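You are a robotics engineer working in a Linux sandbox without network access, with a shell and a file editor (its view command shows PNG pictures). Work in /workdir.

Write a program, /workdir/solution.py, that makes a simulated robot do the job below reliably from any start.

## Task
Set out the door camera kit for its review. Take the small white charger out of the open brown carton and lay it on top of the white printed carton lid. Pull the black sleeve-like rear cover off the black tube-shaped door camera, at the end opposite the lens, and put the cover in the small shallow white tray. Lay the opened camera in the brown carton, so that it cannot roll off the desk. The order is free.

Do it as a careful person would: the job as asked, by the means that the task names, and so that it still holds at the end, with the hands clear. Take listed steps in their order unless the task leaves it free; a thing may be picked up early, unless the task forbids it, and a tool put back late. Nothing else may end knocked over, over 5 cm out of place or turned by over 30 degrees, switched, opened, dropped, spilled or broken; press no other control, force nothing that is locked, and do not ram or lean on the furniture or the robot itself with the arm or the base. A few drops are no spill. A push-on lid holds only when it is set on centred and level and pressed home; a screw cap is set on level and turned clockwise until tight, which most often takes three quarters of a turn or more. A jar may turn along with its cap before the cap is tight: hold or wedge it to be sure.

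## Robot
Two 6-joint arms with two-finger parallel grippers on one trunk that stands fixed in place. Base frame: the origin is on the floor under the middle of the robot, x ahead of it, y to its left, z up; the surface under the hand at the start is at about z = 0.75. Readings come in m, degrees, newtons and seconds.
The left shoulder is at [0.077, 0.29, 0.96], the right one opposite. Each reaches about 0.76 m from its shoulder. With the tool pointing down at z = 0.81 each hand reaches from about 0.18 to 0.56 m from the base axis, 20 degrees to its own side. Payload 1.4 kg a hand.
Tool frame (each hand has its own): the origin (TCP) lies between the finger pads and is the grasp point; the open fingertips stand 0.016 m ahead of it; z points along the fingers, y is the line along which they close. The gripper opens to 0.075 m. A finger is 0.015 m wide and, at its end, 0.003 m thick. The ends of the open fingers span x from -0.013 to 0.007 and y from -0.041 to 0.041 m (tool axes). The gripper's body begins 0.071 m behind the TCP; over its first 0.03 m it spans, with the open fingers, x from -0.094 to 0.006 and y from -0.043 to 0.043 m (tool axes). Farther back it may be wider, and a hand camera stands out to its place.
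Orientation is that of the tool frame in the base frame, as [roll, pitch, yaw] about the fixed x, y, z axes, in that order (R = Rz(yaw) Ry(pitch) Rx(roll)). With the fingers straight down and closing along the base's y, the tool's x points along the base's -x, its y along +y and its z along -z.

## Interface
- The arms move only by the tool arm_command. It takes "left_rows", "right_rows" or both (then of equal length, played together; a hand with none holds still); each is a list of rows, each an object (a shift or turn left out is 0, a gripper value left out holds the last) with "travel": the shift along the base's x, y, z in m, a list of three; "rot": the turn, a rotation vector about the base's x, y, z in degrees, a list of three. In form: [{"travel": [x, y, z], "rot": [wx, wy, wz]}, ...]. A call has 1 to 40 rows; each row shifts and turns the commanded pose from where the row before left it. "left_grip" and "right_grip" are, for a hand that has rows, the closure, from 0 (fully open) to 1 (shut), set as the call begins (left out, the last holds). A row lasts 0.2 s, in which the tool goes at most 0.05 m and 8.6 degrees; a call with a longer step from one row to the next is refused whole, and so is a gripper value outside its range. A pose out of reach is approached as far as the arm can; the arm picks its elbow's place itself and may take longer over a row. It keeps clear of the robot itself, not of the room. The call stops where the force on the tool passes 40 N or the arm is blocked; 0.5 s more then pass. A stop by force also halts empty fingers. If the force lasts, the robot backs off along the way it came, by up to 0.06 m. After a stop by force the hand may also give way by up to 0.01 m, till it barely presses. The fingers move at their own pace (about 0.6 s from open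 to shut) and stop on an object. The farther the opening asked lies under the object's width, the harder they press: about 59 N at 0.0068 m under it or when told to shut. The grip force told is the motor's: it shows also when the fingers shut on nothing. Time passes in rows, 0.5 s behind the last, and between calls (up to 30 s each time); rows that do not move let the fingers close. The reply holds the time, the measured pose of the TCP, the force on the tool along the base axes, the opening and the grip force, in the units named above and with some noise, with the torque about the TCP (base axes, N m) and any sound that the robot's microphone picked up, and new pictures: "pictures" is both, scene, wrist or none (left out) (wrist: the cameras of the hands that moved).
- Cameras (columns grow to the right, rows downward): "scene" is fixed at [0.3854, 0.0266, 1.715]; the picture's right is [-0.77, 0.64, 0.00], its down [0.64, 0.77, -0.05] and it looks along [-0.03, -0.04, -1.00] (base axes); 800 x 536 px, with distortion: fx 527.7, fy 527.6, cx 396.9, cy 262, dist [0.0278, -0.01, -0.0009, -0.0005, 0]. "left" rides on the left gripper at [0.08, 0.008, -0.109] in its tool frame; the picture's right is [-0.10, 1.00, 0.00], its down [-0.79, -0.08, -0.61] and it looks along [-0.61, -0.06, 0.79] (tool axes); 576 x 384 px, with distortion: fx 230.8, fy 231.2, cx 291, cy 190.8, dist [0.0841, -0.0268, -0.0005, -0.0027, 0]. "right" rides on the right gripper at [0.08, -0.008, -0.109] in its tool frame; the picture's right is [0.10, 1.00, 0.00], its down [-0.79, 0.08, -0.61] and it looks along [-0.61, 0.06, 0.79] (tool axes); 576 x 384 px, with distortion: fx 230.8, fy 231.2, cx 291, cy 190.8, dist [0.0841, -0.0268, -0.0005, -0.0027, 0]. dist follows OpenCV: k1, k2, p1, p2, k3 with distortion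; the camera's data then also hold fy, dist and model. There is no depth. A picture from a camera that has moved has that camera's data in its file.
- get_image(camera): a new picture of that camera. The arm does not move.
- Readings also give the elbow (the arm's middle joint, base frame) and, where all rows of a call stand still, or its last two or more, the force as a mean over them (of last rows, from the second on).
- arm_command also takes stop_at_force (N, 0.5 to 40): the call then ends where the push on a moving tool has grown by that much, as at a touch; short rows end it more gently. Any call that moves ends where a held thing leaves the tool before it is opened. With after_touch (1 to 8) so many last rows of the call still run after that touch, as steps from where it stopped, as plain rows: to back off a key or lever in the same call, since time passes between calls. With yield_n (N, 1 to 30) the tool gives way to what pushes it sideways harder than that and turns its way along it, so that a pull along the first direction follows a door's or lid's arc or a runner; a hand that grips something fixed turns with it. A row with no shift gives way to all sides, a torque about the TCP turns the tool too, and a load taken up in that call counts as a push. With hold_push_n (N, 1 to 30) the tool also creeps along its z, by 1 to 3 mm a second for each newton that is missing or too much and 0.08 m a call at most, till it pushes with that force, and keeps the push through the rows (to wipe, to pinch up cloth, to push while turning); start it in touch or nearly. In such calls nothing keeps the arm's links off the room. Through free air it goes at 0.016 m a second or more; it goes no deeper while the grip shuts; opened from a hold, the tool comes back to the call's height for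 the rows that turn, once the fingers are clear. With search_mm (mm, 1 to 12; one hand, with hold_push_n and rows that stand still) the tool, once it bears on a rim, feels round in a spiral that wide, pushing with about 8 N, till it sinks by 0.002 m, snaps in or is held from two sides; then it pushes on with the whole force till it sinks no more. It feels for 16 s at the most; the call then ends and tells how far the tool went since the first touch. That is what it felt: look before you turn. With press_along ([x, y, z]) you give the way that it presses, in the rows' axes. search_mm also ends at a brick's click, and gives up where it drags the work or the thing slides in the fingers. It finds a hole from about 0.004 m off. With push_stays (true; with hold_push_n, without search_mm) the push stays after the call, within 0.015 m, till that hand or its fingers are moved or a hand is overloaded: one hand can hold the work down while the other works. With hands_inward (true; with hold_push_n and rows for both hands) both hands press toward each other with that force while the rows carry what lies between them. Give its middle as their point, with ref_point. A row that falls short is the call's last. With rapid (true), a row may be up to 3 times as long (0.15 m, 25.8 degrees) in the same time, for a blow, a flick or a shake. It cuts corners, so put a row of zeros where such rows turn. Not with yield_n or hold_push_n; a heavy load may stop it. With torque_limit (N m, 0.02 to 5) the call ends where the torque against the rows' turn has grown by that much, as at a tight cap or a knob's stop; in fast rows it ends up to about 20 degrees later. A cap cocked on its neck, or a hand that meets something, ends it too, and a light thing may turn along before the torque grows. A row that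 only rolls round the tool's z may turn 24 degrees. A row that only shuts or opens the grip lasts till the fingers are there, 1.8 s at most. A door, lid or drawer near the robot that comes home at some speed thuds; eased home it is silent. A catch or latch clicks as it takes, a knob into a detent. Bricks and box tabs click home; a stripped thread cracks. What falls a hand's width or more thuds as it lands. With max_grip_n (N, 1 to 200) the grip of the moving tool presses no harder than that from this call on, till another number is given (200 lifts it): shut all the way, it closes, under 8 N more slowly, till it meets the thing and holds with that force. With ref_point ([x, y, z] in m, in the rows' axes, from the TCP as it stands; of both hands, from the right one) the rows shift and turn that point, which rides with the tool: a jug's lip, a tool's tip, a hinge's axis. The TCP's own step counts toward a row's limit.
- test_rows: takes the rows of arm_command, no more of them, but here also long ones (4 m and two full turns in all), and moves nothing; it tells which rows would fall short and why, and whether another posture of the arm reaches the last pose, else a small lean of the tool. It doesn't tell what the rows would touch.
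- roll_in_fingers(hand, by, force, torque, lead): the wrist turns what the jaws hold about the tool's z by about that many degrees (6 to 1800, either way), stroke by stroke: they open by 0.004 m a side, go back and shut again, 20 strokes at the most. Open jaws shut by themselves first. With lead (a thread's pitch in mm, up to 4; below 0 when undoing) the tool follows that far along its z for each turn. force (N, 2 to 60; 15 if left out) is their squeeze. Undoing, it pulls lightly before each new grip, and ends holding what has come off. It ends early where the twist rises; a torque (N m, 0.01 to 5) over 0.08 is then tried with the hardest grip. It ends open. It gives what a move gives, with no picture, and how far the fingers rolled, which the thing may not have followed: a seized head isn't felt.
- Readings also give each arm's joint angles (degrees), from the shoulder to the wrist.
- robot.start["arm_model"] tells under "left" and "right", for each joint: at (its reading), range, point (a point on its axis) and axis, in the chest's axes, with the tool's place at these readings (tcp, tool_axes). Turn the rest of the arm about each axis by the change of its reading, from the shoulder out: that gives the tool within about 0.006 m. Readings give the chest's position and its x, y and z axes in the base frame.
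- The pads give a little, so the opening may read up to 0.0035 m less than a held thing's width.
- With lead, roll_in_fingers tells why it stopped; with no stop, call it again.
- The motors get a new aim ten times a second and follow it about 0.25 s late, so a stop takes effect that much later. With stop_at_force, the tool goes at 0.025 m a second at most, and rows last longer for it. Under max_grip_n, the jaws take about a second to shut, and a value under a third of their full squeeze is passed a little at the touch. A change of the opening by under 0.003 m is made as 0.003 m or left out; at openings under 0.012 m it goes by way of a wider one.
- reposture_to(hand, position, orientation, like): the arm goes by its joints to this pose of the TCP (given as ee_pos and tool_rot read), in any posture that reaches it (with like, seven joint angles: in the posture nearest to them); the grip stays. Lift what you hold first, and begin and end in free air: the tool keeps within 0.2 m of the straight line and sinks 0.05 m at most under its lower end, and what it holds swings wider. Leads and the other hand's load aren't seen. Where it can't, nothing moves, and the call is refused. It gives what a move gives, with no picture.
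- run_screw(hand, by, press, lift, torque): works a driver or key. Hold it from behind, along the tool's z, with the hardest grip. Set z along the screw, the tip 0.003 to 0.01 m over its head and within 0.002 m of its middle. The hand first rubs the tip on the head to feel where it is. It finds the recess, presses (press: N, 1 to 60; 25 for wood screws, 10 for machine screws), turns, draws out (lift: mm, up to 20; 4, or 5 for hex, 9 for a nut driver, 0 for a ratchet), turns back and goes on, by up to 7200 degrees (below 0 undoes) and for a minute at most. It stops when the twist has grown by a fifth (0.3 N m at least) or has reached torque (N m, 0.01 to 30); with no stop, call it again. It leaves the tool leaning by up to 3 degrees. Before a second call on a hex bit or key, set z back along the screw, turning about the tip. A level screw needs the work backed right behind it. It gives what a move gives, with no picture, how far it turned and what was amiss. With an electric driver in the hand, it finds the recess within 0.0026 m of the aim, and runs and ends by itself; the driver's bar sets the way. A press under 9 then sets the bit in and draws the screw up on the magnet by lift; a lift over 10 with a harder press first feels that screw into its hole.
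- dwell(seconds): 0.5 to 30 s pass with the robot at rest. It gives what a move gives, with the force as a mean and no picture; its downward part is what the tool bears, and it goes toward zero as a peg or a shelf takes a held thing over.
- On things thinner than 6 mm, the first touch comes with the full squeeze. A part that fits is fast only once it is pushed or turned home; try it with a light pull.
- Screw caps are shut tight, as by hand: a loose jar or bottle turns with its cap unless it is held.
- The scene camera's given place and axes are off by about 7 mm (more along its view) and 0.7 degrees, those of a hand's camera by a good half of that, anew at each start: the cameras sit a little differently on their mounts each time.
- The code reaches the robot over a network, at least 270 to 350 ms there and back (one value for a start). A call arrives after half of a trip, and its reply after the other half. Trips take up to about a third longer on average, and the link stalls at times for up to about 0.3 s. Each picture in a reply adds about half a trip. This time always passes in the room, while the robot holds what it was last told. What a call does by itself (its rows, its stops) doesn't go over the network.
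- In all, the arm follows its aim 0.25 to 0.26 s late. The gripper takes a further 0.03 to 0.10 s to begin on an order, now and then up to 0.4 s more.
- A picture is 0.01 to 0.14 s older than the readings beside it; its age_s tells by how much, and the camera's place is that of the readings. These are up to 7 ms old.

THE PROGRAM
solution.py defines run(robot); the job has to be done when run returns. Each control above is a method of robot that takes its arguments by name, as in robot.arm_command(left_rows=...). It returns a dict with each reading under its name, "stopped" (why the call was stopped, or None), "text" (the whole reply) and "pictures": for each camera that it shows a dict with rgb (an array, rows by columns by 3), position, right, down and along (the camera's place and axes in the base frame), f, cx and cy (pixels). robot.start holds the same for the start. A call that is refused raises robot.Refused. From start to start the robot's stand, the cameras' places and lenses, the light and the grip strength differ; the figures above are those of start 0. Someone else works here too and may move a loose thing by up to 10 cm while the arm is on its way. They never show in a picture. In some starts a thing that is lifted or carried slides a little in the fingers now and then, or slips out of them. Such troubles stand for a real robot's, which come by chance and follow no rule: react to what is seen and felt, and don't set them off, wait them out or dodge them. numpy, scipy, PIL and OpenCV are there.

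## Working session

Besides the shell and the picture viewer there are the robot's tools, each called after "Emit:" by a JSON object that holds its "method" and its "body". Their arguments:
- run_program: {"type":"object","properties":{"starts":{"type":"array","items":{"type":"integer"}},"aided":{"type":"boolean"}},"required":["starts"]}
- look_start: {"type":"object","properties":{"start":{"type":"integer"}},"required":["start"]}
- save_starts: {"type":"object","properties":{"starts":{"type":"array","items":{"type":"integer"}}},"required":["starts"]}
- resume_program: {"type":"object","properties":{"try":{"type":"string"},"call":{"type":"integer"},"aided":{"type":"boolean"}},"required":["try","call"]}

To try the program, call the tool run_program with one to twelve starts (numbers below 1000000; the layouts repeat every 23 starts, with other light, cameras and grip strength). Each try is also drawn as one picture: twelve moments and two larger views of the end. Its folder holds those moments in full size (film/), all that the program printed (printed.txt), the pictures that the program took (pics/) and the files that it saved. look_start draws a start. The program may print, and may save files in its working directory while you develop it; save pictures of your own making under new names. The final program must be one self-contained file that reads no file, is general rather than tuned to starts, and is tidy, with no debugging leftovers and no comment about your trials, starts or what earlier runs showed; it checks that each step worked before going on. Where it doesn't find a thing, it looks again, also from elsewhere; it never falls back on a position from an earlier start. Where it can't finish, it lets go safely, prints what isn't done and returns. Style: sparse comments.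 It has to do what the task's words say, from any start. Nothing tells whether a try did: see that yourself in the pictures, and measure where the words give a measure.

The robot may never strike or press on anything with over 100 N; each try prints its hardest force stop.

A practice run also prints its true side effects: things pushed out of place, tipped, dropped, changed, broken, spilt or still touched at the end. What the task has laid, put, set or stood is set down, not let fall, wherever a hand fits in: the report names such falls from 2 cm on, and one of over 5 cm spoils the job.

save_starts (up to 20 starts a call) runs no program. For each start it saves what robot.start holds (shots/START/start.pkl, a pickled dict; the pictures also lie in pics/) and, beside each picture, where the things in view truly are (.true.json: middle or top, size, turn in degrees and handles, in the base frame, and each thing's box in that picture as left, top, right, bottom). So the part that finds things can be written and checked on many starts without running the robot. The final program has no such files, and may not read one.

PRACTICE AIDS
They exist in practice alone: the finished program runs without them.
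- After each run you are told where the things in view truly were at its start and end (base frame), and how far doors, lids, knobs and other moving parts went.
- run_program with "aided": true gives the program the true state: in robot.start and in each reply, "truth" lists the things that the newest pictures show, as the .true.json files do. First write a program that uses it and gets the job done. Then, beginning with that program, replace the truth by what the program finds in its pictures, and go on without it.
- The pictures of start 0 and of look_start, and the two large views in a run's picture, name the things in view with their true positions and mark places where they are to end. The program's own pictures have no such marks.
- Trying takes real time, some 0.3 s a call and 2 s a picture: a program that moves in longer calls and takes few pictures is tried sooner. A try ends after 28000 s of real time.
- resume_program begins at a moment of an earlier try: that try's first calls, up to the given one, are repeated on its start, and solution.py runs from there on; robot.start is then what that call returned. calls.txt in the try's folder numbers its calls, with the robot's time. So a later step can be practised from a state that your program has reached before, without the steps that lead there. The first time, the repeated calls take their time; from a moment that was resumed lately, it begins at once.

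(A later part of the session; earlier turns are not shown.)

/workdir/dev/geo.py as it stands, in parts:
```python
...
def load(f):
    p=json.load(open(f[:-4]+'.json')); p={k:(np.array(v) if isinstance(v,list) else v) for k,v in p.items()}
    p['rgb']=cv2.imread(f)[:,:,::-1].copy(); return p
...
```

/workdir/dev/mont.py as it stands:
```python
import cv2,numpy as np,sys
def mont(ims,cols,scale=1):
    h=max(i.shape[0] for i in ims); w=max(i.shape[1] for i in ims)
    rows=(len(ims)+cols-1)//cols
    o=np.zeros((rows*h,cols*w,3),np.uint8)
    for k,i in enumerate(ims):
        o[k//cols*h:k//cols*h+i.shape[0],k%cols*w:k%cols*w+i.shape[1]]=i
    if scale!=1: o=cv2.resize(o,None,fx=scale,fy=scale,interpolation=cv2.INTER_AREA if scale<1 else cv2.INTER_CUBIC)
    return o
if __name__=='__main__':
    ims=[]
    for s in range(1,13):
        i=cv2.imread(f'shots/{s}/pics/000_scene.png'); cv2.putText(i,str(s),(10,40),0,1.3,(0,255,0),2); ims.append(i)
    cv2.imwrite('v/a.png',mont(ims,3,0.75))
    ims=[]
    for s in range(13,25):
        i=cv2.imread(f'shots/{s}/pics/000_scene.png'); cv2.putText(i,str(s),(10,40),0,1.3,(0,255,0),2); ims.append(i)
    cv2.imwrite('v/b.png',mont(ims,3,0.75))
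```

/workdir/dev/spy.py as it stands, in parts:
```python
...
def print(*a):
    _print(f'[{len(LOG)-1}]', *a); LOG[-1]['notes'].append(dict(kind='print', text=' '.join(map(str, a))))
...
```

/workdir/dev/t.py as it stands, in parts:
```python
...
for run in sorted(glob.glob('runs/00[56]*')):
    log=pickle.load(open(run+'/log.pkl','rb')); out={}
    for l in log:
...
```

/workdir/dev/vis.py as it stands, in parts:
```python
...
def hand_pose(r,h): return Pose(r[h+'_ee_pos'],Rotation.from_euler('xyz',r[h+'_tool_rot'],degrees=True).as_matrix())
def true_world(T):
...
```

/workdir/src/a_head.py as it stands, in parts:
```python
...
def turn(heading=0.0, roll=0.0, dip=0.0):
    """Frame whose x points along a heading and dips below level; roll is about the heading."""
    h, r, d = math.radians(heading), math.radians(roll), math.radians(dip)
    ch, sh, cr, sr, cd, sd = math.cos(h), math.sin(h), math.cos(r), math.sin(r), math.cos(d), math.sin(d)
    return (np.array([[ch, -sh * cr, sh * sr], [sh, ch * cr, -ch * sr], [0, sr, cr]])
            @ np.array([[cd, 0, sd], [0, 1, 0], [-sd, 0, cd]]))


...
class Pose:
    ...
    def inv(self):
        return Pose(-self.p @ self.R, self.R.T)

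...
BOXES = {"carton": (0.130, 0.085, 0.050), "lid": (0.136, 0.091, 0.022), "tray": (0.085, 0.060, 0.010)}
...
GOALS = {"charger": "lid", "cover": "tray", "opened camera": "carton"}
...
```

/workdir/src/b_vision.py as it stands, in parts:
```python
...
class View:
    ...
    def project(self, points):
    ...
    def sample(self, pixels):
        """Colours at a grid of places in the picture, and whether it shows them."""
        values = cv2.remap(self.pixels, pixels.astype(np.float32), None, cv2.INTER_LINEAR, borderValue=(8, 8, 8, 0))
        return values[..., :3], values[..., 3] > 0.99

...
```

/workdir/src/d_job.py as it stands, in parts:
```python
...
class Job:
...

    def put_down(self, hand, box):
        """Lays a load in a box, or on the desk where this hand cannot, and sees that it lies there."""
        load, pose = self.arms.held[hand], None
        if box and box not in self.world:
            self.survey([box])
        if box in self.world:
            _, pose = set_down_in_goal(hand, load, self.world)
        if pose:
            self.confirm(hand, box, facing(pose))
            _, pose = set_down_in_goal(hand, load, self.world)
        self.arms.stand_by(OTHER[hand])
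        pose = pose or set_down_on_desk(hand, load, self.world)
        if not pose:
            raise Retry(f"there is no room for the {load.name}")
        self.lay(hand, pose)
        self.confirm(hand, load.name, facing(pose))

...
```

Emit:
{"method": "run_program", "body": {"starts": [1,2,3,7,8,9,11,13], "aided": true}}

```text
start 1: the program ran to its end; ended at 174 s after 73 calls; force stops 0; side effects: none; picture: runs/008_start1/film.png
truly, at the start (base frame, m): usb charger middle [0.539, 0.182, 0.779], turned -135.0 degrees; carton lid middle [0.29, -0.035, 0.761], turned -135.0 degrees; door camera middle [0.467, 0.052, 0.767], turned 131.0 degrees; camera carton middle [0.551, 0.171, 0.775], turned -135.0 degrees; rear cover middle [0.485, 0.069, 0.769], turned 131.0 degrees; camera antenna middle [0.441, 0.045, 0.757], turned to 0.9 degrees (shut 0.0, open 90.0); focus ring middle [0.444, 0.03, 0.765], turned to 60.0 degrees (shut 0.0, open 120.0); fisheye lens middle [0.437, 0.023, 0.765], turned -19.0 degrees; parts tray middle [0.587, -0.064, 0.755], turned -135.0 degrees; power bank middle [0.294, -0.443, 0.761], turned -65.0 degrees
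truly, at the end (base frame, m): usb charger middle [0.284, -0.039, 0.783], turned 135.0 degrees; carton lid middle [0.29, -0.035, 0.761], turned -135.0 degrees; door camera middle [0.572, 0.167, 0.769], turned 130.0 degrees; camera carton middle [0.55, 0.171, 0.775], turned -135.0 degrees; power bank button middle [0.277, -0.467, 0.773], slid to -0.0 (shut 0.0, open 0.002); power bank middle [0.294, -0.443, 0.761], turned -65.0 degrees; mains switch middle [0.301, -0.66, 0.795], turned to -11.0 degrees (shut -11.0, open 11.0); pen middle [0.141, -0.693, 0.755], turned -115.0 degrees; stubby screwdriver middle [0.191, -0.785, 0.766], turned -25.0 degrees; back leaf middle [0.568, -0.519, 0.81], turned to 28.0 degrees (shut 0.0, open 28.0); caution sign middle [0.569, -0.489, 0.81], turned 179.0 degrees; usb stick middle [0.283, -0.849, 0.754], turned -105.0 degrees
truly, parts that move: camera antenna turns from 0 (shut) to 90 (open) degrees: 0.9 at the start, 0.2 to 0.9 on the way, 0.9 at the end; focus ring turns from 0 (shut) to 120 (open) degrees: 60 at the start, 58.4 to 60 on the way, 58.4 at the end; power bank button slides from 0 (shut) to 2 (open) mm: -0 at the start, -0 to -0 on the way, -0 at the end; mains switch turns from -11 (shut) to 11 (open) degrees: -11 at the start, -11 to -11 on the way, -11 at the end; back leaf turns from 0 (shut) to 28 (open) degrees: 28 at the start, 28 to 28 on the way, 28 at the end; left mouse button turns from 0 (shut) to 2 (open) degrees: -0 at the start, -0 to -0 on the way, -0 at the end; right mouse button turns from 0 (shut) to 2 (open) degrees: -0 at the start, -0 to -0 on the way, -0 at the end; right arrow key slides from 0 (shut) to 2 (open) mm: -0 at the start, -0 to -0 on the way, -0 at the end
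calls 74 cpu 18

start 2: the program ran to its end; ended at 180 s after 74 calls; force stops 0; side effects: none; picture: runs/008_start2/film.png
truly, at the start (base frame, m): usb charger middle [0.575, 0.217, 0.779], turned -135.0 degrees; carton lid middle [0.325, 0.0, 0.761], turned -135.0 degrees; door camera middle [0.503, 0.088, 0.767], turned 131.0 degrees; camera carton middle [0.586, 0.206, 0.775], turned -135.0 degrees; camera antenna middle [0.477, 0.08, 0.757], turned to 0.9 degrees (shut 0.0, open 90.0); rear cover middle [0.521, 0.105, 0.769], turned 131.0 degrees; focus ring middle [0.48, 0.066, 0.765], turned to 60.0 degrees (shut 0.0, open 120.0); fisheye lens middle [0.472, 0.059, 0.765], turned -19.0 degrees; power bank middle [0.329, -0.408, 0.761], turned -65.0 degrees; parts tray middle [0.622, -0.028, 0.755], turned -135.0 degrees; power bank button middle [0.312, -0.431, 0.773], slid to -0.0 (shut 0.0, open 0.002)
truly, at the end (base frame, m): usb charger middle [0.323, 0.007, 0.783], turned 150.0 degrees; carton lid middle [0.325, 0.0, 0.761], turned -135.0 degrees; door camera middle [0.602, 0.21, 0.769], turned 136.0 degrees; camera carton middle [0.584, 0.208, 0.775], turned -134.0 degrees; power bank button middle [0.312, -0.431, 0.773], slid to -0.0 (shut 0.0, open 0.002); mains switch middle [0.336, -0.625, 0.795], turned to -11.0 degrees (shut -11.0, open 11.0); power bank middle [0.329, -0.408, 0.761], turned -65.0 degrees; pen middle [0.177, -0.658, 0.755], turned -115.0 degrees; stubby screwdriver middle [0.226, -0.75, 0.766], turned -25.0 degrees; usb stick middle [0.318, -0.813, 0.754], turned -105.0 degrees; back leaf middle [0.604, -0.484, 0.81], turned to 28.0 degrees (shut 0.0, open 28.0); caution sign middle [0.604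, -0.454, 0.81], turned 179.0 degrees
truly, parts that move: camera antenna turns from 0 (shut) to 90 (open) degrees: 0.9 at the start, 0.2 to 0.9 on the way, 0.9 at the end; focus ring turns from 0 (shut) to 120 (open) degrees: 60 at the start, 58.6 to 60 on the way, 58.6 at the end; power bank button slides from 0 (shut) to 2 (open) mm: -0 at the start, -0 to -0 on the way, -0 at the end; mains switch turns from -11 (shut) to 11 (open) degrees: -11 at the start, -11 to -11 on the way, -11 at the end; back leaf turns from 0 (shut) to 28 (open) degrees: 28 at the start, 28 to 28 on the way, 28 at the end; left mouse button turns from 0 (shut) to 2 (open) degrees: -0 at the start, -0 to -0 on the way, -0 at the end; down arrow key slides from 0 (shut) to 2 (open) mm: -0 at the start, -0 to -0 on the way, -0 at the end; right mouse button turns from 0 (shut) to 2 (open) degrees: -0 at the start, -0 to -0 on the way, -0 at the end
calls 75 cpu 19

start 3: the program ran to its end; ended at 177 s after 73 calls; force stops 0; side effects: none; picture: runs/008_start3/film.png
truly, at the start (base frame, m): usb charger middle [0.539, 0.111, 0.779], turned -135.0 degrees; carton lid middle [0.29, -0.106, 0.761], turned -135.0 degrees; door camera middle [0.467, -0.018, 0.767], turned 131.0 degrees; camera carton middle [0.551, 0.1, 0.775], turned -135.0 degrees; fisheye lens middle [0.437, -0.047, 0.765], turned -19.0 degrees; focus ring middle [0.444, -0.04, 0.765], turned to 60.0 degrees (shut 0.0, open 120.0); camera antenna middle [0.441, -0.026, 0.757], turned to 0.9 degrees (shut 0.0, open 90.0); rear cover middle [0.485, -0.002, 0.769], turned 131.0 degrees; parts tray middle [0.587, -0.134, 0.755], turned -135.0 degrees; usb cable middle [0.651, -0.251, 0.755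]; twist tie middle [0.659, -0.252, 0.756]; power bank middle [0.294, -0.514, 0.761], turned -65.0 degrees
truly, at the end (base frame, m): usb charger middle [0.286, -0.098, 0.783], turned 129.0 degrees; carton lid middle [0.29, -0.106, 0.761], turned -135.0 degrees; door camera middle [0.562, 0.104, 0.769], turned 132.0 degrees; camera carton middle [0.551, 0.099, 0.775], turned -135.0 degrees; power bank button middle [0.277, -0.537, 0.773], slid to -0.0 (shut 0.0, open 0.002); power bank middle [0.294, -0.514, 0.761], turned -65.0 degrees; mains switch middle [0.301, -0.731, 0.795], turned to -11.0 degrees (shut -11.0, open 11.0); caution sign middle [0.569, -0.56, 0.81], turned 179.0 degrees; pen middle [0.141, -0.764, 0.755], turned -115.0 degrees; back leaf middle [0.568, -0.59, 0.81], turned to 28.0 degrees (shut 0.0, open 28.0); stubby screwdriver middle [0.191, -0.856, 0.766], turned -25.0 degrees
truly, parts that move: focus ring turns from 0 (shut) to 120 (open) degrees: 60 at the start, 59.7 to 60 on the way, 59.7 at the end; camera antenna turns from 0 (shut) to 90 (open) degrees: 0.9 at the start, 0.7 to 0.9 on the way, 0.9 at the end; back leaf turns from 0 (shut) to 28 (open) degrees: 28 at the start, 28 to 28 on the way, 28 at the end; left mouse button turns from 0 (shut) to 2 (open) degrees: -0 at the start, -0 to -0 on the way, -0 at the end; scroll wheel turns from 0 (shut) to 360 (open) degrees: -0 at the start, -0 to -0 on the way, -0 at the end; right mouse button turns from 0 (shut) to 2 (open) degrees: -0 at the start, -0 to -0 on the way, -0 at the end; down arrow key slides from 0 (shut) to 2 (open) mm: -0 at the start, -0 to -0 on the way, -0 at the end; left arrow key slides from 0 (shut) to 2 (open) mm: -0 at the start, -0 to -0 on the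 way, -0 at the end
calls 74 cpu 19

start 7: the program ran to its end; ended at 180 s after 74 calls; force stops 0; side effects: none; picture: runs/008_start7/film.png
truly, at the start (base frame, m): usb charger middle [0.575, 0.217, 0.779], turned -135.0 degrees; carton lid middle [0.325, 0.0, 0.761], turned -135.0 degrees; door camera middle [0.503, 0.088, 0.767], turned 131.0 degrees; camera carton middle [0.586, 0.206, 0.775], turned -135.0 degrees; camera antenna middle [0.477, 0.08, 0.757], turned to 0.9 degrees (shut 0.0, open 90.0); focus ring middle [0.479, 0.066, 0.765], turned to 60.0 degrees (shut 0.0, open 120.0); fisheye lens middle [0.472, 0.059, 0.765], turned -19.0 degrees; rear cover middle [0.52, 0.105, 0.769], turned 131.0 degrees; parts tray middle [0.622, -0.028, 0.755], turned -135.0 degrees; power bank middle [0.329, -0.408, 0.761], turned -65.0 degrees; power bank button middle [0.312, -0.431, 0.773], slid to -0.0 (shut 0.0, open 0.002)
truly, at the end (base frame, m): usb charger middle [0.326, 0.002, 0.783], turned 137.0 degrees; carton lid middle [0.325, 0.0, 0.761], turned -135.0 degrees; door camera middle [0.585, 0.209, 0.769], turned 139.0 degrees; camera carton middle [0.586, 0.206, 0.775], turned -135.0 degrees; power bank button middle [0.312, -0.431, 0.773], slid to -0.0 (shut 0.0, open 0.002); mains switch middle [0.337, -0.625, 0.795], turned to -11.0 degrees (shut -11.0, open 11.0); power bank middle [0.329, -0.408, 0.761], turned -65.0 degrees; pen middle [0.177, -0.658, 0.755], turned -115.0 degrees; stubby screwdriver middle [0.226, -0.749, 0.766], turned -25.0 degrees; back leaf middle [0.604, -0.484, 0.81], turned to 28.0 degrees (shut 0.0, open 28.0); caution sign middle [0.604, -0.454, 0.81], turned 179.0 degrees
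truly, parts that move: camera antenna turns from 0 (shut) to 90 (open) degrees: 0.9 at the start, 0.8 to 1.2 on the way, 0.9 at the end; focus ring turns from 0 (shut) to 120 (open) degrees: 60 at the start, 60 to 60 on the way, 60 at the end; power bank button slides from 0 (shut) to 2 (open) mm: -0 at the start, -0 to -0 on the way, -0 at the end; back leaf turns from 0 (shut) to 28 (open) degrees: 28 at the start, 28 to 28 on the way, 28 at the end; left mouse button turns from 0 (shut) to 2 (open) degrees: -0 at the start, -0 to -0 on the way, -0 at the end; left arrow key slides from 0 (shut) to 2 (open) mm: -0 at the start, -0 to -0 on the way, -0 at the end; right arrow key slides from 0 (shut) to 2 (open) mm: -0 at the start, -0 to -0 on the way, -0 at the end; right mouse button turns from 0 (shut) to 2 (open) degrees: -0 at the start, -0 to -0 on the way, -0 at the end
calls 75 cpu 18

start 8: the program ran to its end; ended at 209 s after 72 calls; force stops 0; side effects: none; picture: runs/008_start8/film.png
truly, at the start (base frame, m): usb charger middle [0.539, 0.182, 0.779], turned -135.0 degrees; carton lid middle [0.29, -0.035, 0.761], turned -135.0 degrees; door camera middle [0.467, 0.052, 0.767], turned 131.0 degrees; camera carton middle [0.551, 0.171, 0.775], turned -135.0 degrees; fisheye lens middle [0.437, 0.023, 0.765], turned -19.0 degrees; focus ring middle [0.444, 0.03, 0.765], turned to 60.0 degrees (shut 0.0, open 120.0); camera antenna middle [0.441, 0.045, 0.757], turned to 0.9 degrees (shut 0.0, open 90.0); rear cover middle [0.485, 0.069, 0.769], turned 131.0 degrees; parts tray middle [0.587, -0.064, 0.755], turned -135.0 degrees; power bank middle [0.294, -0.443, 0.761], turned -65.0 degrees; power bank button middle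 [0.277, -0.466, 0.773], slid to -0.0 (shut 0.0, open 0.002)
truly, at the end (base frame, m): usb charger middle [0.287, -0.03, 0.783], turned 150.0 degrees; carton lid middle [0.292, -0.038, 0.761], turned -135.0 degrees; door camera middle [0.567, 0.174, 0.769], turned 119.0 degrees; camera carton middle [0.55, 0.171, 0.775], turned -135.0 degrees; power bank button middle [0.277, -0.466, 0.773], slid to -0.0 (shut 0.0, open 0.002); power bank middle [0.294, -0.443, 0.761], turned -65.0 degrees; mains switch middle [0.301, -0.66, 0.795], turned to -11.0 degrees (shut -11.0, open 11.0); pen middle [0.142, -0.693, 0.755], turned -115.0 degrees; stubby screwdriver middle [0.191, -0.785, 0.766], turned -25.0 degrees; back leaf middle [0.568, -0.519, 0.81], turned to 28.0 degrees (shut 0.0, open 28.0); caution sign middle [0.569, -0.489, 0.81], turned 179.0 degrees; usb stick middle [0.283, -0.848, 0.754], turned -105.0 degrees
truly, parts that move: focus ring turns from 0 (shut) to 120 (open) degrees: 60 at the start, 58.7 to 60 on the way, 58.7 at the end; camera antenna turns from 0 (shut) to 90 (open) degrees: 0.9 at the start, 0.2 to 1.2 on the way, 0.9 at the end; power bank button slides from 0 (shut) to 2 (open) mm: -0 at the start, -0 to -0 on the way, -0 at the end; back leaf turns from 0 (shut) to 28 (open) degrees: 28 at the start, 28 to 28 on the way, 28 at the end; left mouse button turns from 0 (shut) to 2 (open) degrees: -0 at the start, -0 to -0 on the way, -0 at the end; scroll wheel turns from 0 (shut) to 360 (open) degrees: -0 at the start, -0 to -0 on the way, -0 at the end; right mouse button turns from 0 (shut) to 2 (open) degrees: -0 at the start, -0 to -0 on the way, -0 at the end; down arrow key slides from 0 (shut) to 2 (open) mm: -0 at the start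, -0 to -0 on the way, -0 at the end
calls 73 cpu 56

start 9: the program ran to its end; ended at 179 s after 75 calls; force stops 0; side effects: none; picture: runs/008_start9/film.png
truly, at the start (base frame, m): usb charger middle [0.575, 0.217, 0.779], turned -135.0 degrees; carton lid middle [0.325, 0.0, 0.761], turned -135.0 degrees; door camera middle [0.503, 0.088, 0.767], turned 131.0 degrees; camera carton middle [0.586, 0.206, 0.775], turned -135.0 degrees; camera antenna middle [0.477, 0.08, 0.757], turned to 0.9 degrees (shut 0.0, open 90.0); focus ring middle [0.48, 0.066, 0.765], turned to 60.0 degrees (shut 0.0, open 120.0); fisheye lens middle [0.472, 0.059, 0.765], turned -19.0 degrees; rear cover middle [0.521, 0.105, 0.769], turned 131.0 degrees; parts tray middle [0.622, -0.028, 0.755], turned -135.0 degrees
truly, at the end (base frame, m): usb charger middle [0.318, 0.005, 0.783], turned 149.0 degrees; carton lid middle [0.327, -0.002, 0.761], turned -135.0 degrees; door camera middle [0.605, 0.201, 0.769], turned 133.0 degrees; camera carton middle [0.586, 0.207, 0.775], turned -135.0 degrees; mains switch middle [0.336, -0.625, 0.795], turned to -11.0 degrees (shut -11.0, open 11.0); power bank button middle [0.312, -0.431, 0.773], slid to -0.0 (shut 0.0, open 0.002); pen middle [0.177, -0.658, 0.755], turned -115.0 degrees; power bank middle [0.329, -0.408, 0.761], turned -65.0 degrees; stubby screwdriver middle [0.226, -0.75, 0.766], turned -25.0 degrees; usb stick middle [0.318, -0.813, 0.754], turned -105.0 degrees; back leaf middle [0.604, -0.484, 0.81], turned to 28.0 degrees (shut 0.0, open 28.0); caution sign middle [0.604, -0.454, 0.81], turned 179.0 degrees
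truly, parts that move: camera antenna turns from 0 (shut) to 90 (open) degrees: 0.9 at the start, 0.9 to 1.5 on the way, 0.9 at the end; focus ring turns from 0 (shut) to 120 (open) degrees: 60 at the start, 60 to 60 on the way, 60 at the end; power bank button slides from 0 (shut) to 2 (open) mm: -0 at the start, -0 to -0 on the way, -0 at the end; back leaf turns from 0 (shut) to 28 (open) degrees: 28 at the start, 28 to 28 on the way, 28 at the end; left mouse button turns from 0 (shut) to 2 (open) degrees: -0 at the start, -0 to -0 on the way, -0 at the end; scroll wheel turns from 0 (shut) to 360 (open) degrees: -0 at the start, -0 to -0 on the way, -0 at the end; right mouse button turns from 0 (shut) to 2 (open) degrees: -0 at the start, -0 to -0 on the way, -0 at the end; down arrow key slides from 0 (shut) to 2 (open) mm: -0 at the start, -0 to -0 on the way, -0 at the end
calls 76 cpu 18

start 11: the program ran to its end; ended at 210 s after 72 calls; force stops 0; side effects: none; picture: runs/008_start11/film.png
truly, at the start (base frame, m): usb charger middle [0.575, 0.217, 0.779], turned -135.0 degrees; carton lid middle [0.325, 0.0, 0.761], turned -135.0 degrees; door camera middle [0.503, 0.088, 0.767], turned 131.0 degrees; camera carton middle [0.586, 0.206, 0.775], turned -135.0 degrees; camera antenna middle [0.477, 0.08, 0.757], turned to 0.9 degrees (shut 0.0, open 90.0); focus ring middle [0.479, 0.066, 0.765], turned to 60.0 degrees (shut 0.0, open 120.0); fisheye lens middle [0.472, 0.059, 0.765], turned -19.0 degrees; rear cover middle [0.52, 0.105, 0.769], turned 131.0 degrees; parts tray middle [0.622, -0.028, 0.755], turned -135.0 degrees; power bank middle [0.329, -0.408, 0.761], turned -65.0 degrees; power bank button middle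 [0.312, -0.431, 0.773], slid to -0.0 (shut 0.0, open 0.002)
truly, at the end (base frame, m): usb charger middle [0.321, 0.009, 0.783], turned 148.0 degrees; carton lid middle [0.328, -0.003, 0.761], turned -135.0 degrees; door camera middle [0.605, 0.205, 0.769], turned 130.0 degrees; camera carton middle [0.586, 0.206, 0.775], turned -135.0 degrees; power bank button middle [0.312, -0.431, 0.773], slid to -0.0 (shut 0.0, open 0.002); mains switch middle [0.337, -0.625, 0.795], turned to -11.0 degrees (shut -11.0, open 11.0); power bank middle [0.329, -0.408, 0.761], turned -65.0 degrees; pen middle [0.177, -0.658, 0.755], turned -115.0 degrees; stubby screwdriver middle [0.226, -0.749, 0.766], turned -25.0 degrees; usb stick middle [0.318, -0.813, 0.754], turned -105.0 degrees; back leaf middle [0.604, -0.484, 0.81], turned to 28.0 degrees (shut 0.0, open 28.0); caution sign middle [0.604, -0.454, 0.81], turned 179.0 degrees
truly, parts that move: camera antenna turns from 0 (shut) to 90 (open) degrees: 0.9 at the start, 0.3 to 0.9 on the way, 0.9 at the end; focus ring turns from 0 (shut) to 120 (open) degrees: 60 at the start, 59.3 to 60 on the way, 59.3 at the end; power bank button slides from 0 (shut) to 2 (open) mm: -0 at the start, -0 to -0 on the way, -0 at the end; back leaf turns from 0 (shut) to 28 (open) degrees: 28 at the start, 28 to 28 on the way, 28 at the end; left mouse button turns from 0 (shut) to 2 (open) degrees: -0 at the start, -0 to -0 on the way, -0 at the end; right mouse button turns from 0 (shut) to 2 (open) degrees: -0 at the start, -0 to -0 on the way, -0 at the end; left arrow key slides from 0 (shut) to 2 (open) mm: -0 at the start, -0 to -0 on the way, -0 at the end; right arrow key slides from 0 (shut) to 2 (open) mm: -0 at the start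, -0 to -0 on the way, -0 at the end
calls 73 cpu 55

start 13: the program ran to its end; ended at 211 s after 75 calls; force stops 0; side effects: none; picture: runs/008_start13/film.png
truly, at the start (base frame, m): usb charger middle [0.575, 0.217, 0.779], turned -135.0 degrees; carton lid middle [0.325, 0.0, 0.761], turned -135.0 degrees; door camera middle [0.503, 0.088, 0.767], turned 131.0 degrees; camera carton middle [0.586, 0.206, 0.775], turned -135.0 degrees; fisheye lens middle [0.472, 0.059, 0.765], turned -19.0 degrees; focus ring middle [0.479, 0.066, 0.765], turned to 60.0 degrees (shut 0.0, open 120.0); camera antenna middle [0.477, 0.08, 0.757], turned to 0.9 degrees (shut 0.0, open 90.0); rear cover middle [0.52, 0.105, 0.769], turned 131.0 degrees; parts tray middle [0.622, -0.028, 0.755], turned -135.0 degrees; power bank middle [0.329, -0.408, 0.761], turned -65.0 degrees
truly, at the end (base frame, m): usb charger middle [0.325, 0.006, 0.783], turned 149.0 degrees; carton lid middle [0.325, -0.001, 0.761], turned -135.0 degrees; door camera middle [0.597, 0.216, 0.769], turned 133.0 degrees; camera carton middle [0.584, 0.209, 0.775], turned -134.0 degrees; power bank button middle [0.312, -0.431, 0.773], slid to -0.0 (shut 0.0, open 0.002); mains switch middle [0.337, -0.625, 0.795], turned to -11.0 degrees (shut -11.0, open 11.0); power bank middle [0.329, -0.408, 0.761], turned -65.0 degrees; pen middle [0.177, -0.658, 0.755], turned -115.0 degrees; stubby screwdriver middle [0.226, -0.749, 0.766], turned -25.0 degrees; usb stick middle [0.318, -0.813, 0.754], turned -105.0 degrees; back leaf middle [0.604, -0.484, 0.81], turned to 28.0 degrees (shut 0.0, open 28.0); caution sign middle [0.604, -0.454, 0.81], turned 179.0 degrees
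truly, parts that move: focus ring turns from 0 (shut) to 120 (open) degrees: 60 at the start, 59.2 to 60 on the way, 59.2 at the end; camera antenna turns from 0 (shut) to 90 (open) degrees: 0.9 at the start, 0.3 to 1 on the way, 0.9 at the end; power bank button slides from 0 (shut) to 2 (open) mm: -0 at the start, -0 to -0 on the way, -0 at the end; mains switch turns from -11 (shut) to 11 (open) degrees: -11 at the start, -11 to -11 on the way, -11 at the end; back leaf turns from 0 (shut) to 28 (open) degrees: 28 at the start, 28 to 28 on the way, 28 at the end; left mouse button turns from 0 (shut) to 2 (open) degrees: -0 at the start, -0 to -0 on the way, -0 at the end; scroll wheel turns from 0 (shut) to 360 (open) degrees: -0 at the start, -0 to -0 on the way, -0 at the end; right mouse button turns from 0 (shut) to 2 (open) degrees: -0 at the start, -0 to -0 on the way, -0 at the end
calls 76 cpu 49
```

```bash
cd /workdir && cat > dev/ends.py <<'EOF'
"""ends.py GLOB : last scene picture of each run, rectified to the desk"""
from vis import *
from mont import mont
import sys,glob,json,re
ims=[]
for run in sorted(glob.glob('runs/'+sys.argv[1]),key=lambda r:(r[5:8],int(r.split('start')[1]))):
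    f=sorted(glob.glob(run+'/pics/*scene.png'))[-1]; d=json.load(open(f[:-4]+'.json')); d['rgb']=cv2.imread(f)[:,:,::-1]
    d={k:(np.array(v) if isinstance(v,list) else v) for k,v in d.items()}
    v=View(d); gx=np.arange(-.3,.3,.0009); gy=np.arange(-.2,.15,.0009)
    P=Pose([.47,.02,.77],turn(45))(np.stack(np.broadcast_arrays(gx[None],-gy[:,None]-.05,0.),-1))
    im=v.sample(v.project(P))[0][:,:,::-1]-8; im=np.ascontiguousarray((255*(np.clip(im,0,255)/255)**.7).astype(np.uint8))
    cv2.putText(im,run[5:],(5,22),0,0.8,(0,255,255),2); ims.append(im)
c=min(4,len(ims)); cv2.imwrite('v/a.png',mont(ims,c,min(1,1700/c/ims[0].shape[1])))
EOF
ls runs/008_start1/pics | tail -4; cat runs/008_start1/pics/$(ls runs/008_start1/pics | grep scene.json | tail -1) | head -c 500; python3 dev/ends.py '008*'
```

```text
091_right.json
091_right.png
094_scene.json
094_scene.png
{"position": [0.6452, 0.1529, 1.6622], "right": [-0.5525, 0.8335, 0.0], "down": [0.7704, 0.5107, -0.3817], "along": [-0.3181, -0.2109, -0.9243], "f": 540.9, "cx": 396.9, "cy": 262.0, "fy": 540.9, "dist": [0.0278, -0.01, -0.0009, -0.0005, 0], "model": "radial", "age_s": 0.077}
```

View /workdir/v/a.png

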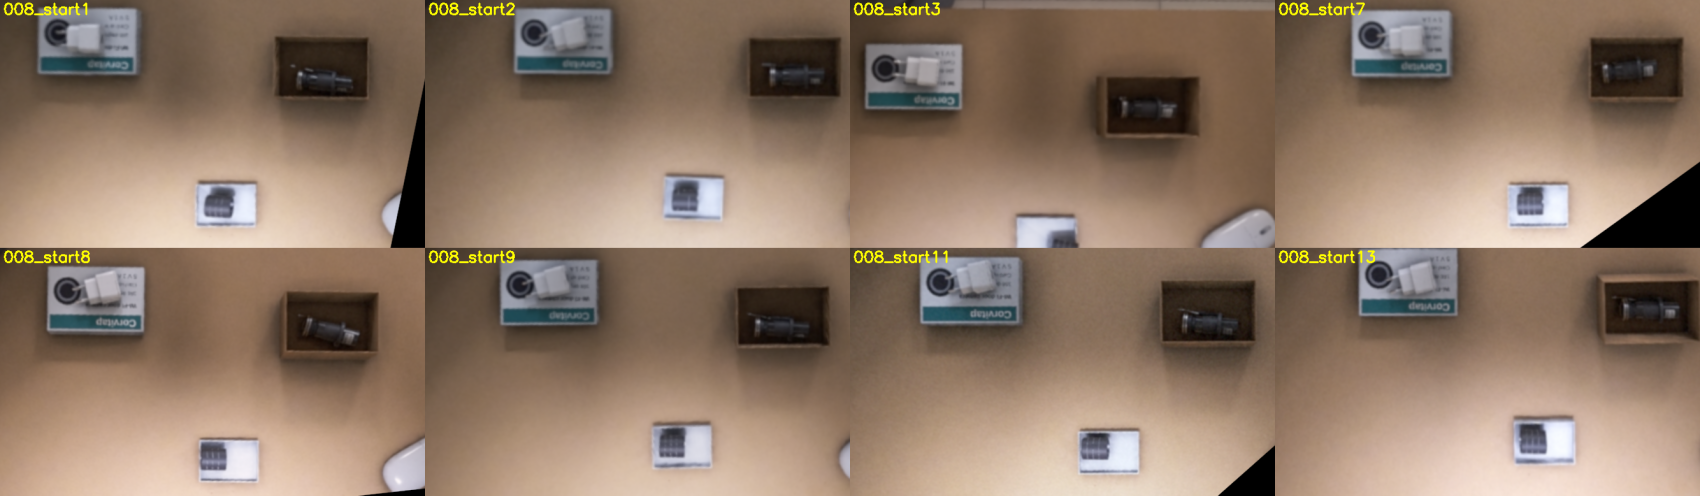

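```bash
cd /workdir && sed -i 's/gy=np.arange(-.2,.15,.0009)/gy=np.arange(-.19,.2,.0009)/; s/-gy\[:,None\]-.05/-gy[:,None]-.03/' dev/ends.py && cat > dev/pl.py <<'EOF'
"""pl.py GLOB: placements and scores summary"""
from vis import *
import sys,glob,pickle
for run in sorted(glob.glob('runs/'+sys.argv[1]),key=lambda r:(r[5:8],int(r.split('start')[1]))):
    log=pickle.load(open(run+'/log.pkl','rb')); T={}; s=run[9:]; sc={}
    for k,l in enumerate(log):
        r=l['r']; now={t['name']:t for t in r.get('truth',[])}; T.update(now); w=true_world(T) if T else {}
        if 'lay/release' in l['tag']:
            h='left' if 'left_grip' in l['kw'] else 'right'; rel=hand_pose(r,h); n=l['tag'].split('/')[0].split(':')[1]; pend=n
            lag=(r[h+'_ee_pos'][2]-l['aim'][h][0][2])*1000; steps=sum('lay/settle' in x['tag'] for x in log[max(0,k-7):k])
        if 'confirm/inspect' in l['tag'] and l['tag'].endswith('view') and l['tag'].startswith('put_down') and l['tag'].split('inspect:')[1].split('/')[0] not in BOXES and w:
            b=w[GOALS[n]]; B=Pose(b.p,turn(45))
            s+=f" |{n[:4]} tcp{np.round(B.inv(rel.p)*1000).astype(int)} lag{lag:.0f}/{steps} end{np.round(B.inv(w[n].p)*1000).astype(int) if n in w else ''}"
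        for x in l['notes']:
            if x['kind'] in('fit','track'): sc.setdefault((x.get('name') or 'T'+l['tag'][:9][-4:])[:6]+('S' if 'scene' in r['pictures'] else ''),[]).append(x['score'])
    print(s.replace('  ',' ').replace('  ',' ').replace('[ ','['))
    if '-s' in sys.argv: print('     ',' '.join(f'{k}={min(v):.2f}' for k,v in sorted(sc.items())))
EOF
python3 dev/pl.py '008*' -s
```

```text
start1 |char tcp[4 -7 48] lag5/4 end[-7 1 33] |open tcp[-7 -2 22] lag7/5 end[13 -18 19] |cove tcp[-11 0 23] lag12/5 end[-7 0 17]
      Tcame=0.66 Tchar=0.97 Tcove=0.86 camera=0.85 cameraS=0.83 carton=0.70 cartonS=0.78 charge=0.00 chargeS=0.00 cover=0.87 coverS=0.87 lid=1.01 lidS=0.95 opened=0.79 openedS=0.76 tray=0.92 trayS=0.91
start2 |char tcp[14 6 42] lag8/5 end[4 6 33] |open tcp[-1 1 22] lag12/4 end[14 -11 19] |cove tcp[-2 -6 13] lag12/6 end[-11 0 17]
      Tcame=0.65 Tchar=0.97 Tcove=0.83 camera=0.84 cameraS=0.78 carton=0.70 cartonS=0.71 charge=0.00 chargeS=0.00 cover=0.89 coverS=0.83 lid=1.01 lidS=0.93 opened=0.75 openedS=0.73 tray=0.93 trayS=0.94
start3 |char tcp[-2 -2 50] lag9/4 end[3 8 33] |open tcp[-11 -5 23] lag5/6 end[11 -4 19] |cove tcp[19 -6 44] lag9/5 end[24 -16 21]
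      Tcame=0.69 Tchar=0.97 Tcove=0.88 camera=0.85 cameraS=0.77 carton=0.75 cartonS=0.77 charge=0.00 chargeS=0.00 cover=0.76 coverS=0.83 lid=0.95 lidS=0.96 opened=0.72 openedS=0.83 tray=0.79 trayS=0.86
start7 |char tcp[6 5 37] lag12/6 end[2 1 33] |open tcp[-9 -6 33] lag6/4 end[1 3 19] |cove tcp[-7 -1 29] lag13/4 end[-10 4 17]
      Tcame=0.73 Tchar=0.98 Tcove=0.85 camera=0.85 cameraS=0.78 carton=0.75 cartonS=0.73 charge=0.00 chargeS=0.00 cover=0.88 coverS=0.83 lid=1.01 lidS=0.92 opened=0.78 openedS=0.80 tray=0.89 trayS=0.94
start8 |char tcp[17 4 41] lag12/4 end[2 9 33] |open tcp[-4 -5 20] lag13/5 end[14 -10 19] |cove tcp[-16 -2 15] lag14/6 end[-23 2 17]
      Tcame=0.71 Tchar=0.97 Tcove=0.79 camera=0.84 cameraS=0.78 carton=0.72 cartonS=0.77 charge=0.00 chargeS=0.00 cover=0.76 coverS=0.88 lid=0.99 lidS=0.95 opened=0.72 openedS=0.81 tray=0.91 trayS=0.97
start9 |char tcp[7 10 45] lag8/4 end[-1 11 33] |open tcp[-6 2 21] lag4/5 end[9 -18 19] |cove tcp[-10 -12 4] lag13/6 end[-13 4 17]
      Tcame=0.72 Tchar=0.97 Tcove=0.81 camera=0.85 cameraS=0.82 carton=0.79 cartonS=0.81 charge=0.00 chargeS=0.00 cover=0.84 coverS=0.78 lid=1.00 lidS=0.93 opened=0.76 openedS=0.76 tray=0.88 trayS=0.93
start11 |char tcp[11 9 42] lag10/5 end[4 13 33] |open tcp[-4 1 25] lag7/4 end[13 -14 19] |cove tcp[-17 1 15] lag12/5 end[-18 6 17]
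      Tcame=0.74 Tchar=0.97 Tcove=0.83 camera=0.86 cameraS=0.81 carton=0.75 cartonS=0.74 charge=0.00 chargeS=0.00 cover=0.83 coverS=0.85 lid=0.99 lidS=0.92 opened=0.58 openedS=0.77 tray=0.81 trayS=0.96
start13 |char tcp[22 9 41] lag10/5 end[5 5 33] |open tcp[-3 -2 26] lag6/4 end[14 -4 19] |cove tcp[-14 -8 17] lag5/5 end[-18 5 17]
      Tcame=0.71 Tchar=0.97 Tcove=0.82 camera=0.85 cameraS=0.78 carton=0.77 cartonS=0.78 charge=0.00 chargeS=0.00 cover=0.82 coverS=0.83 lid=1.01 lidS=0.97 opened=0.78 openedS=0.78 tray=0.89 trayS=0.91
```

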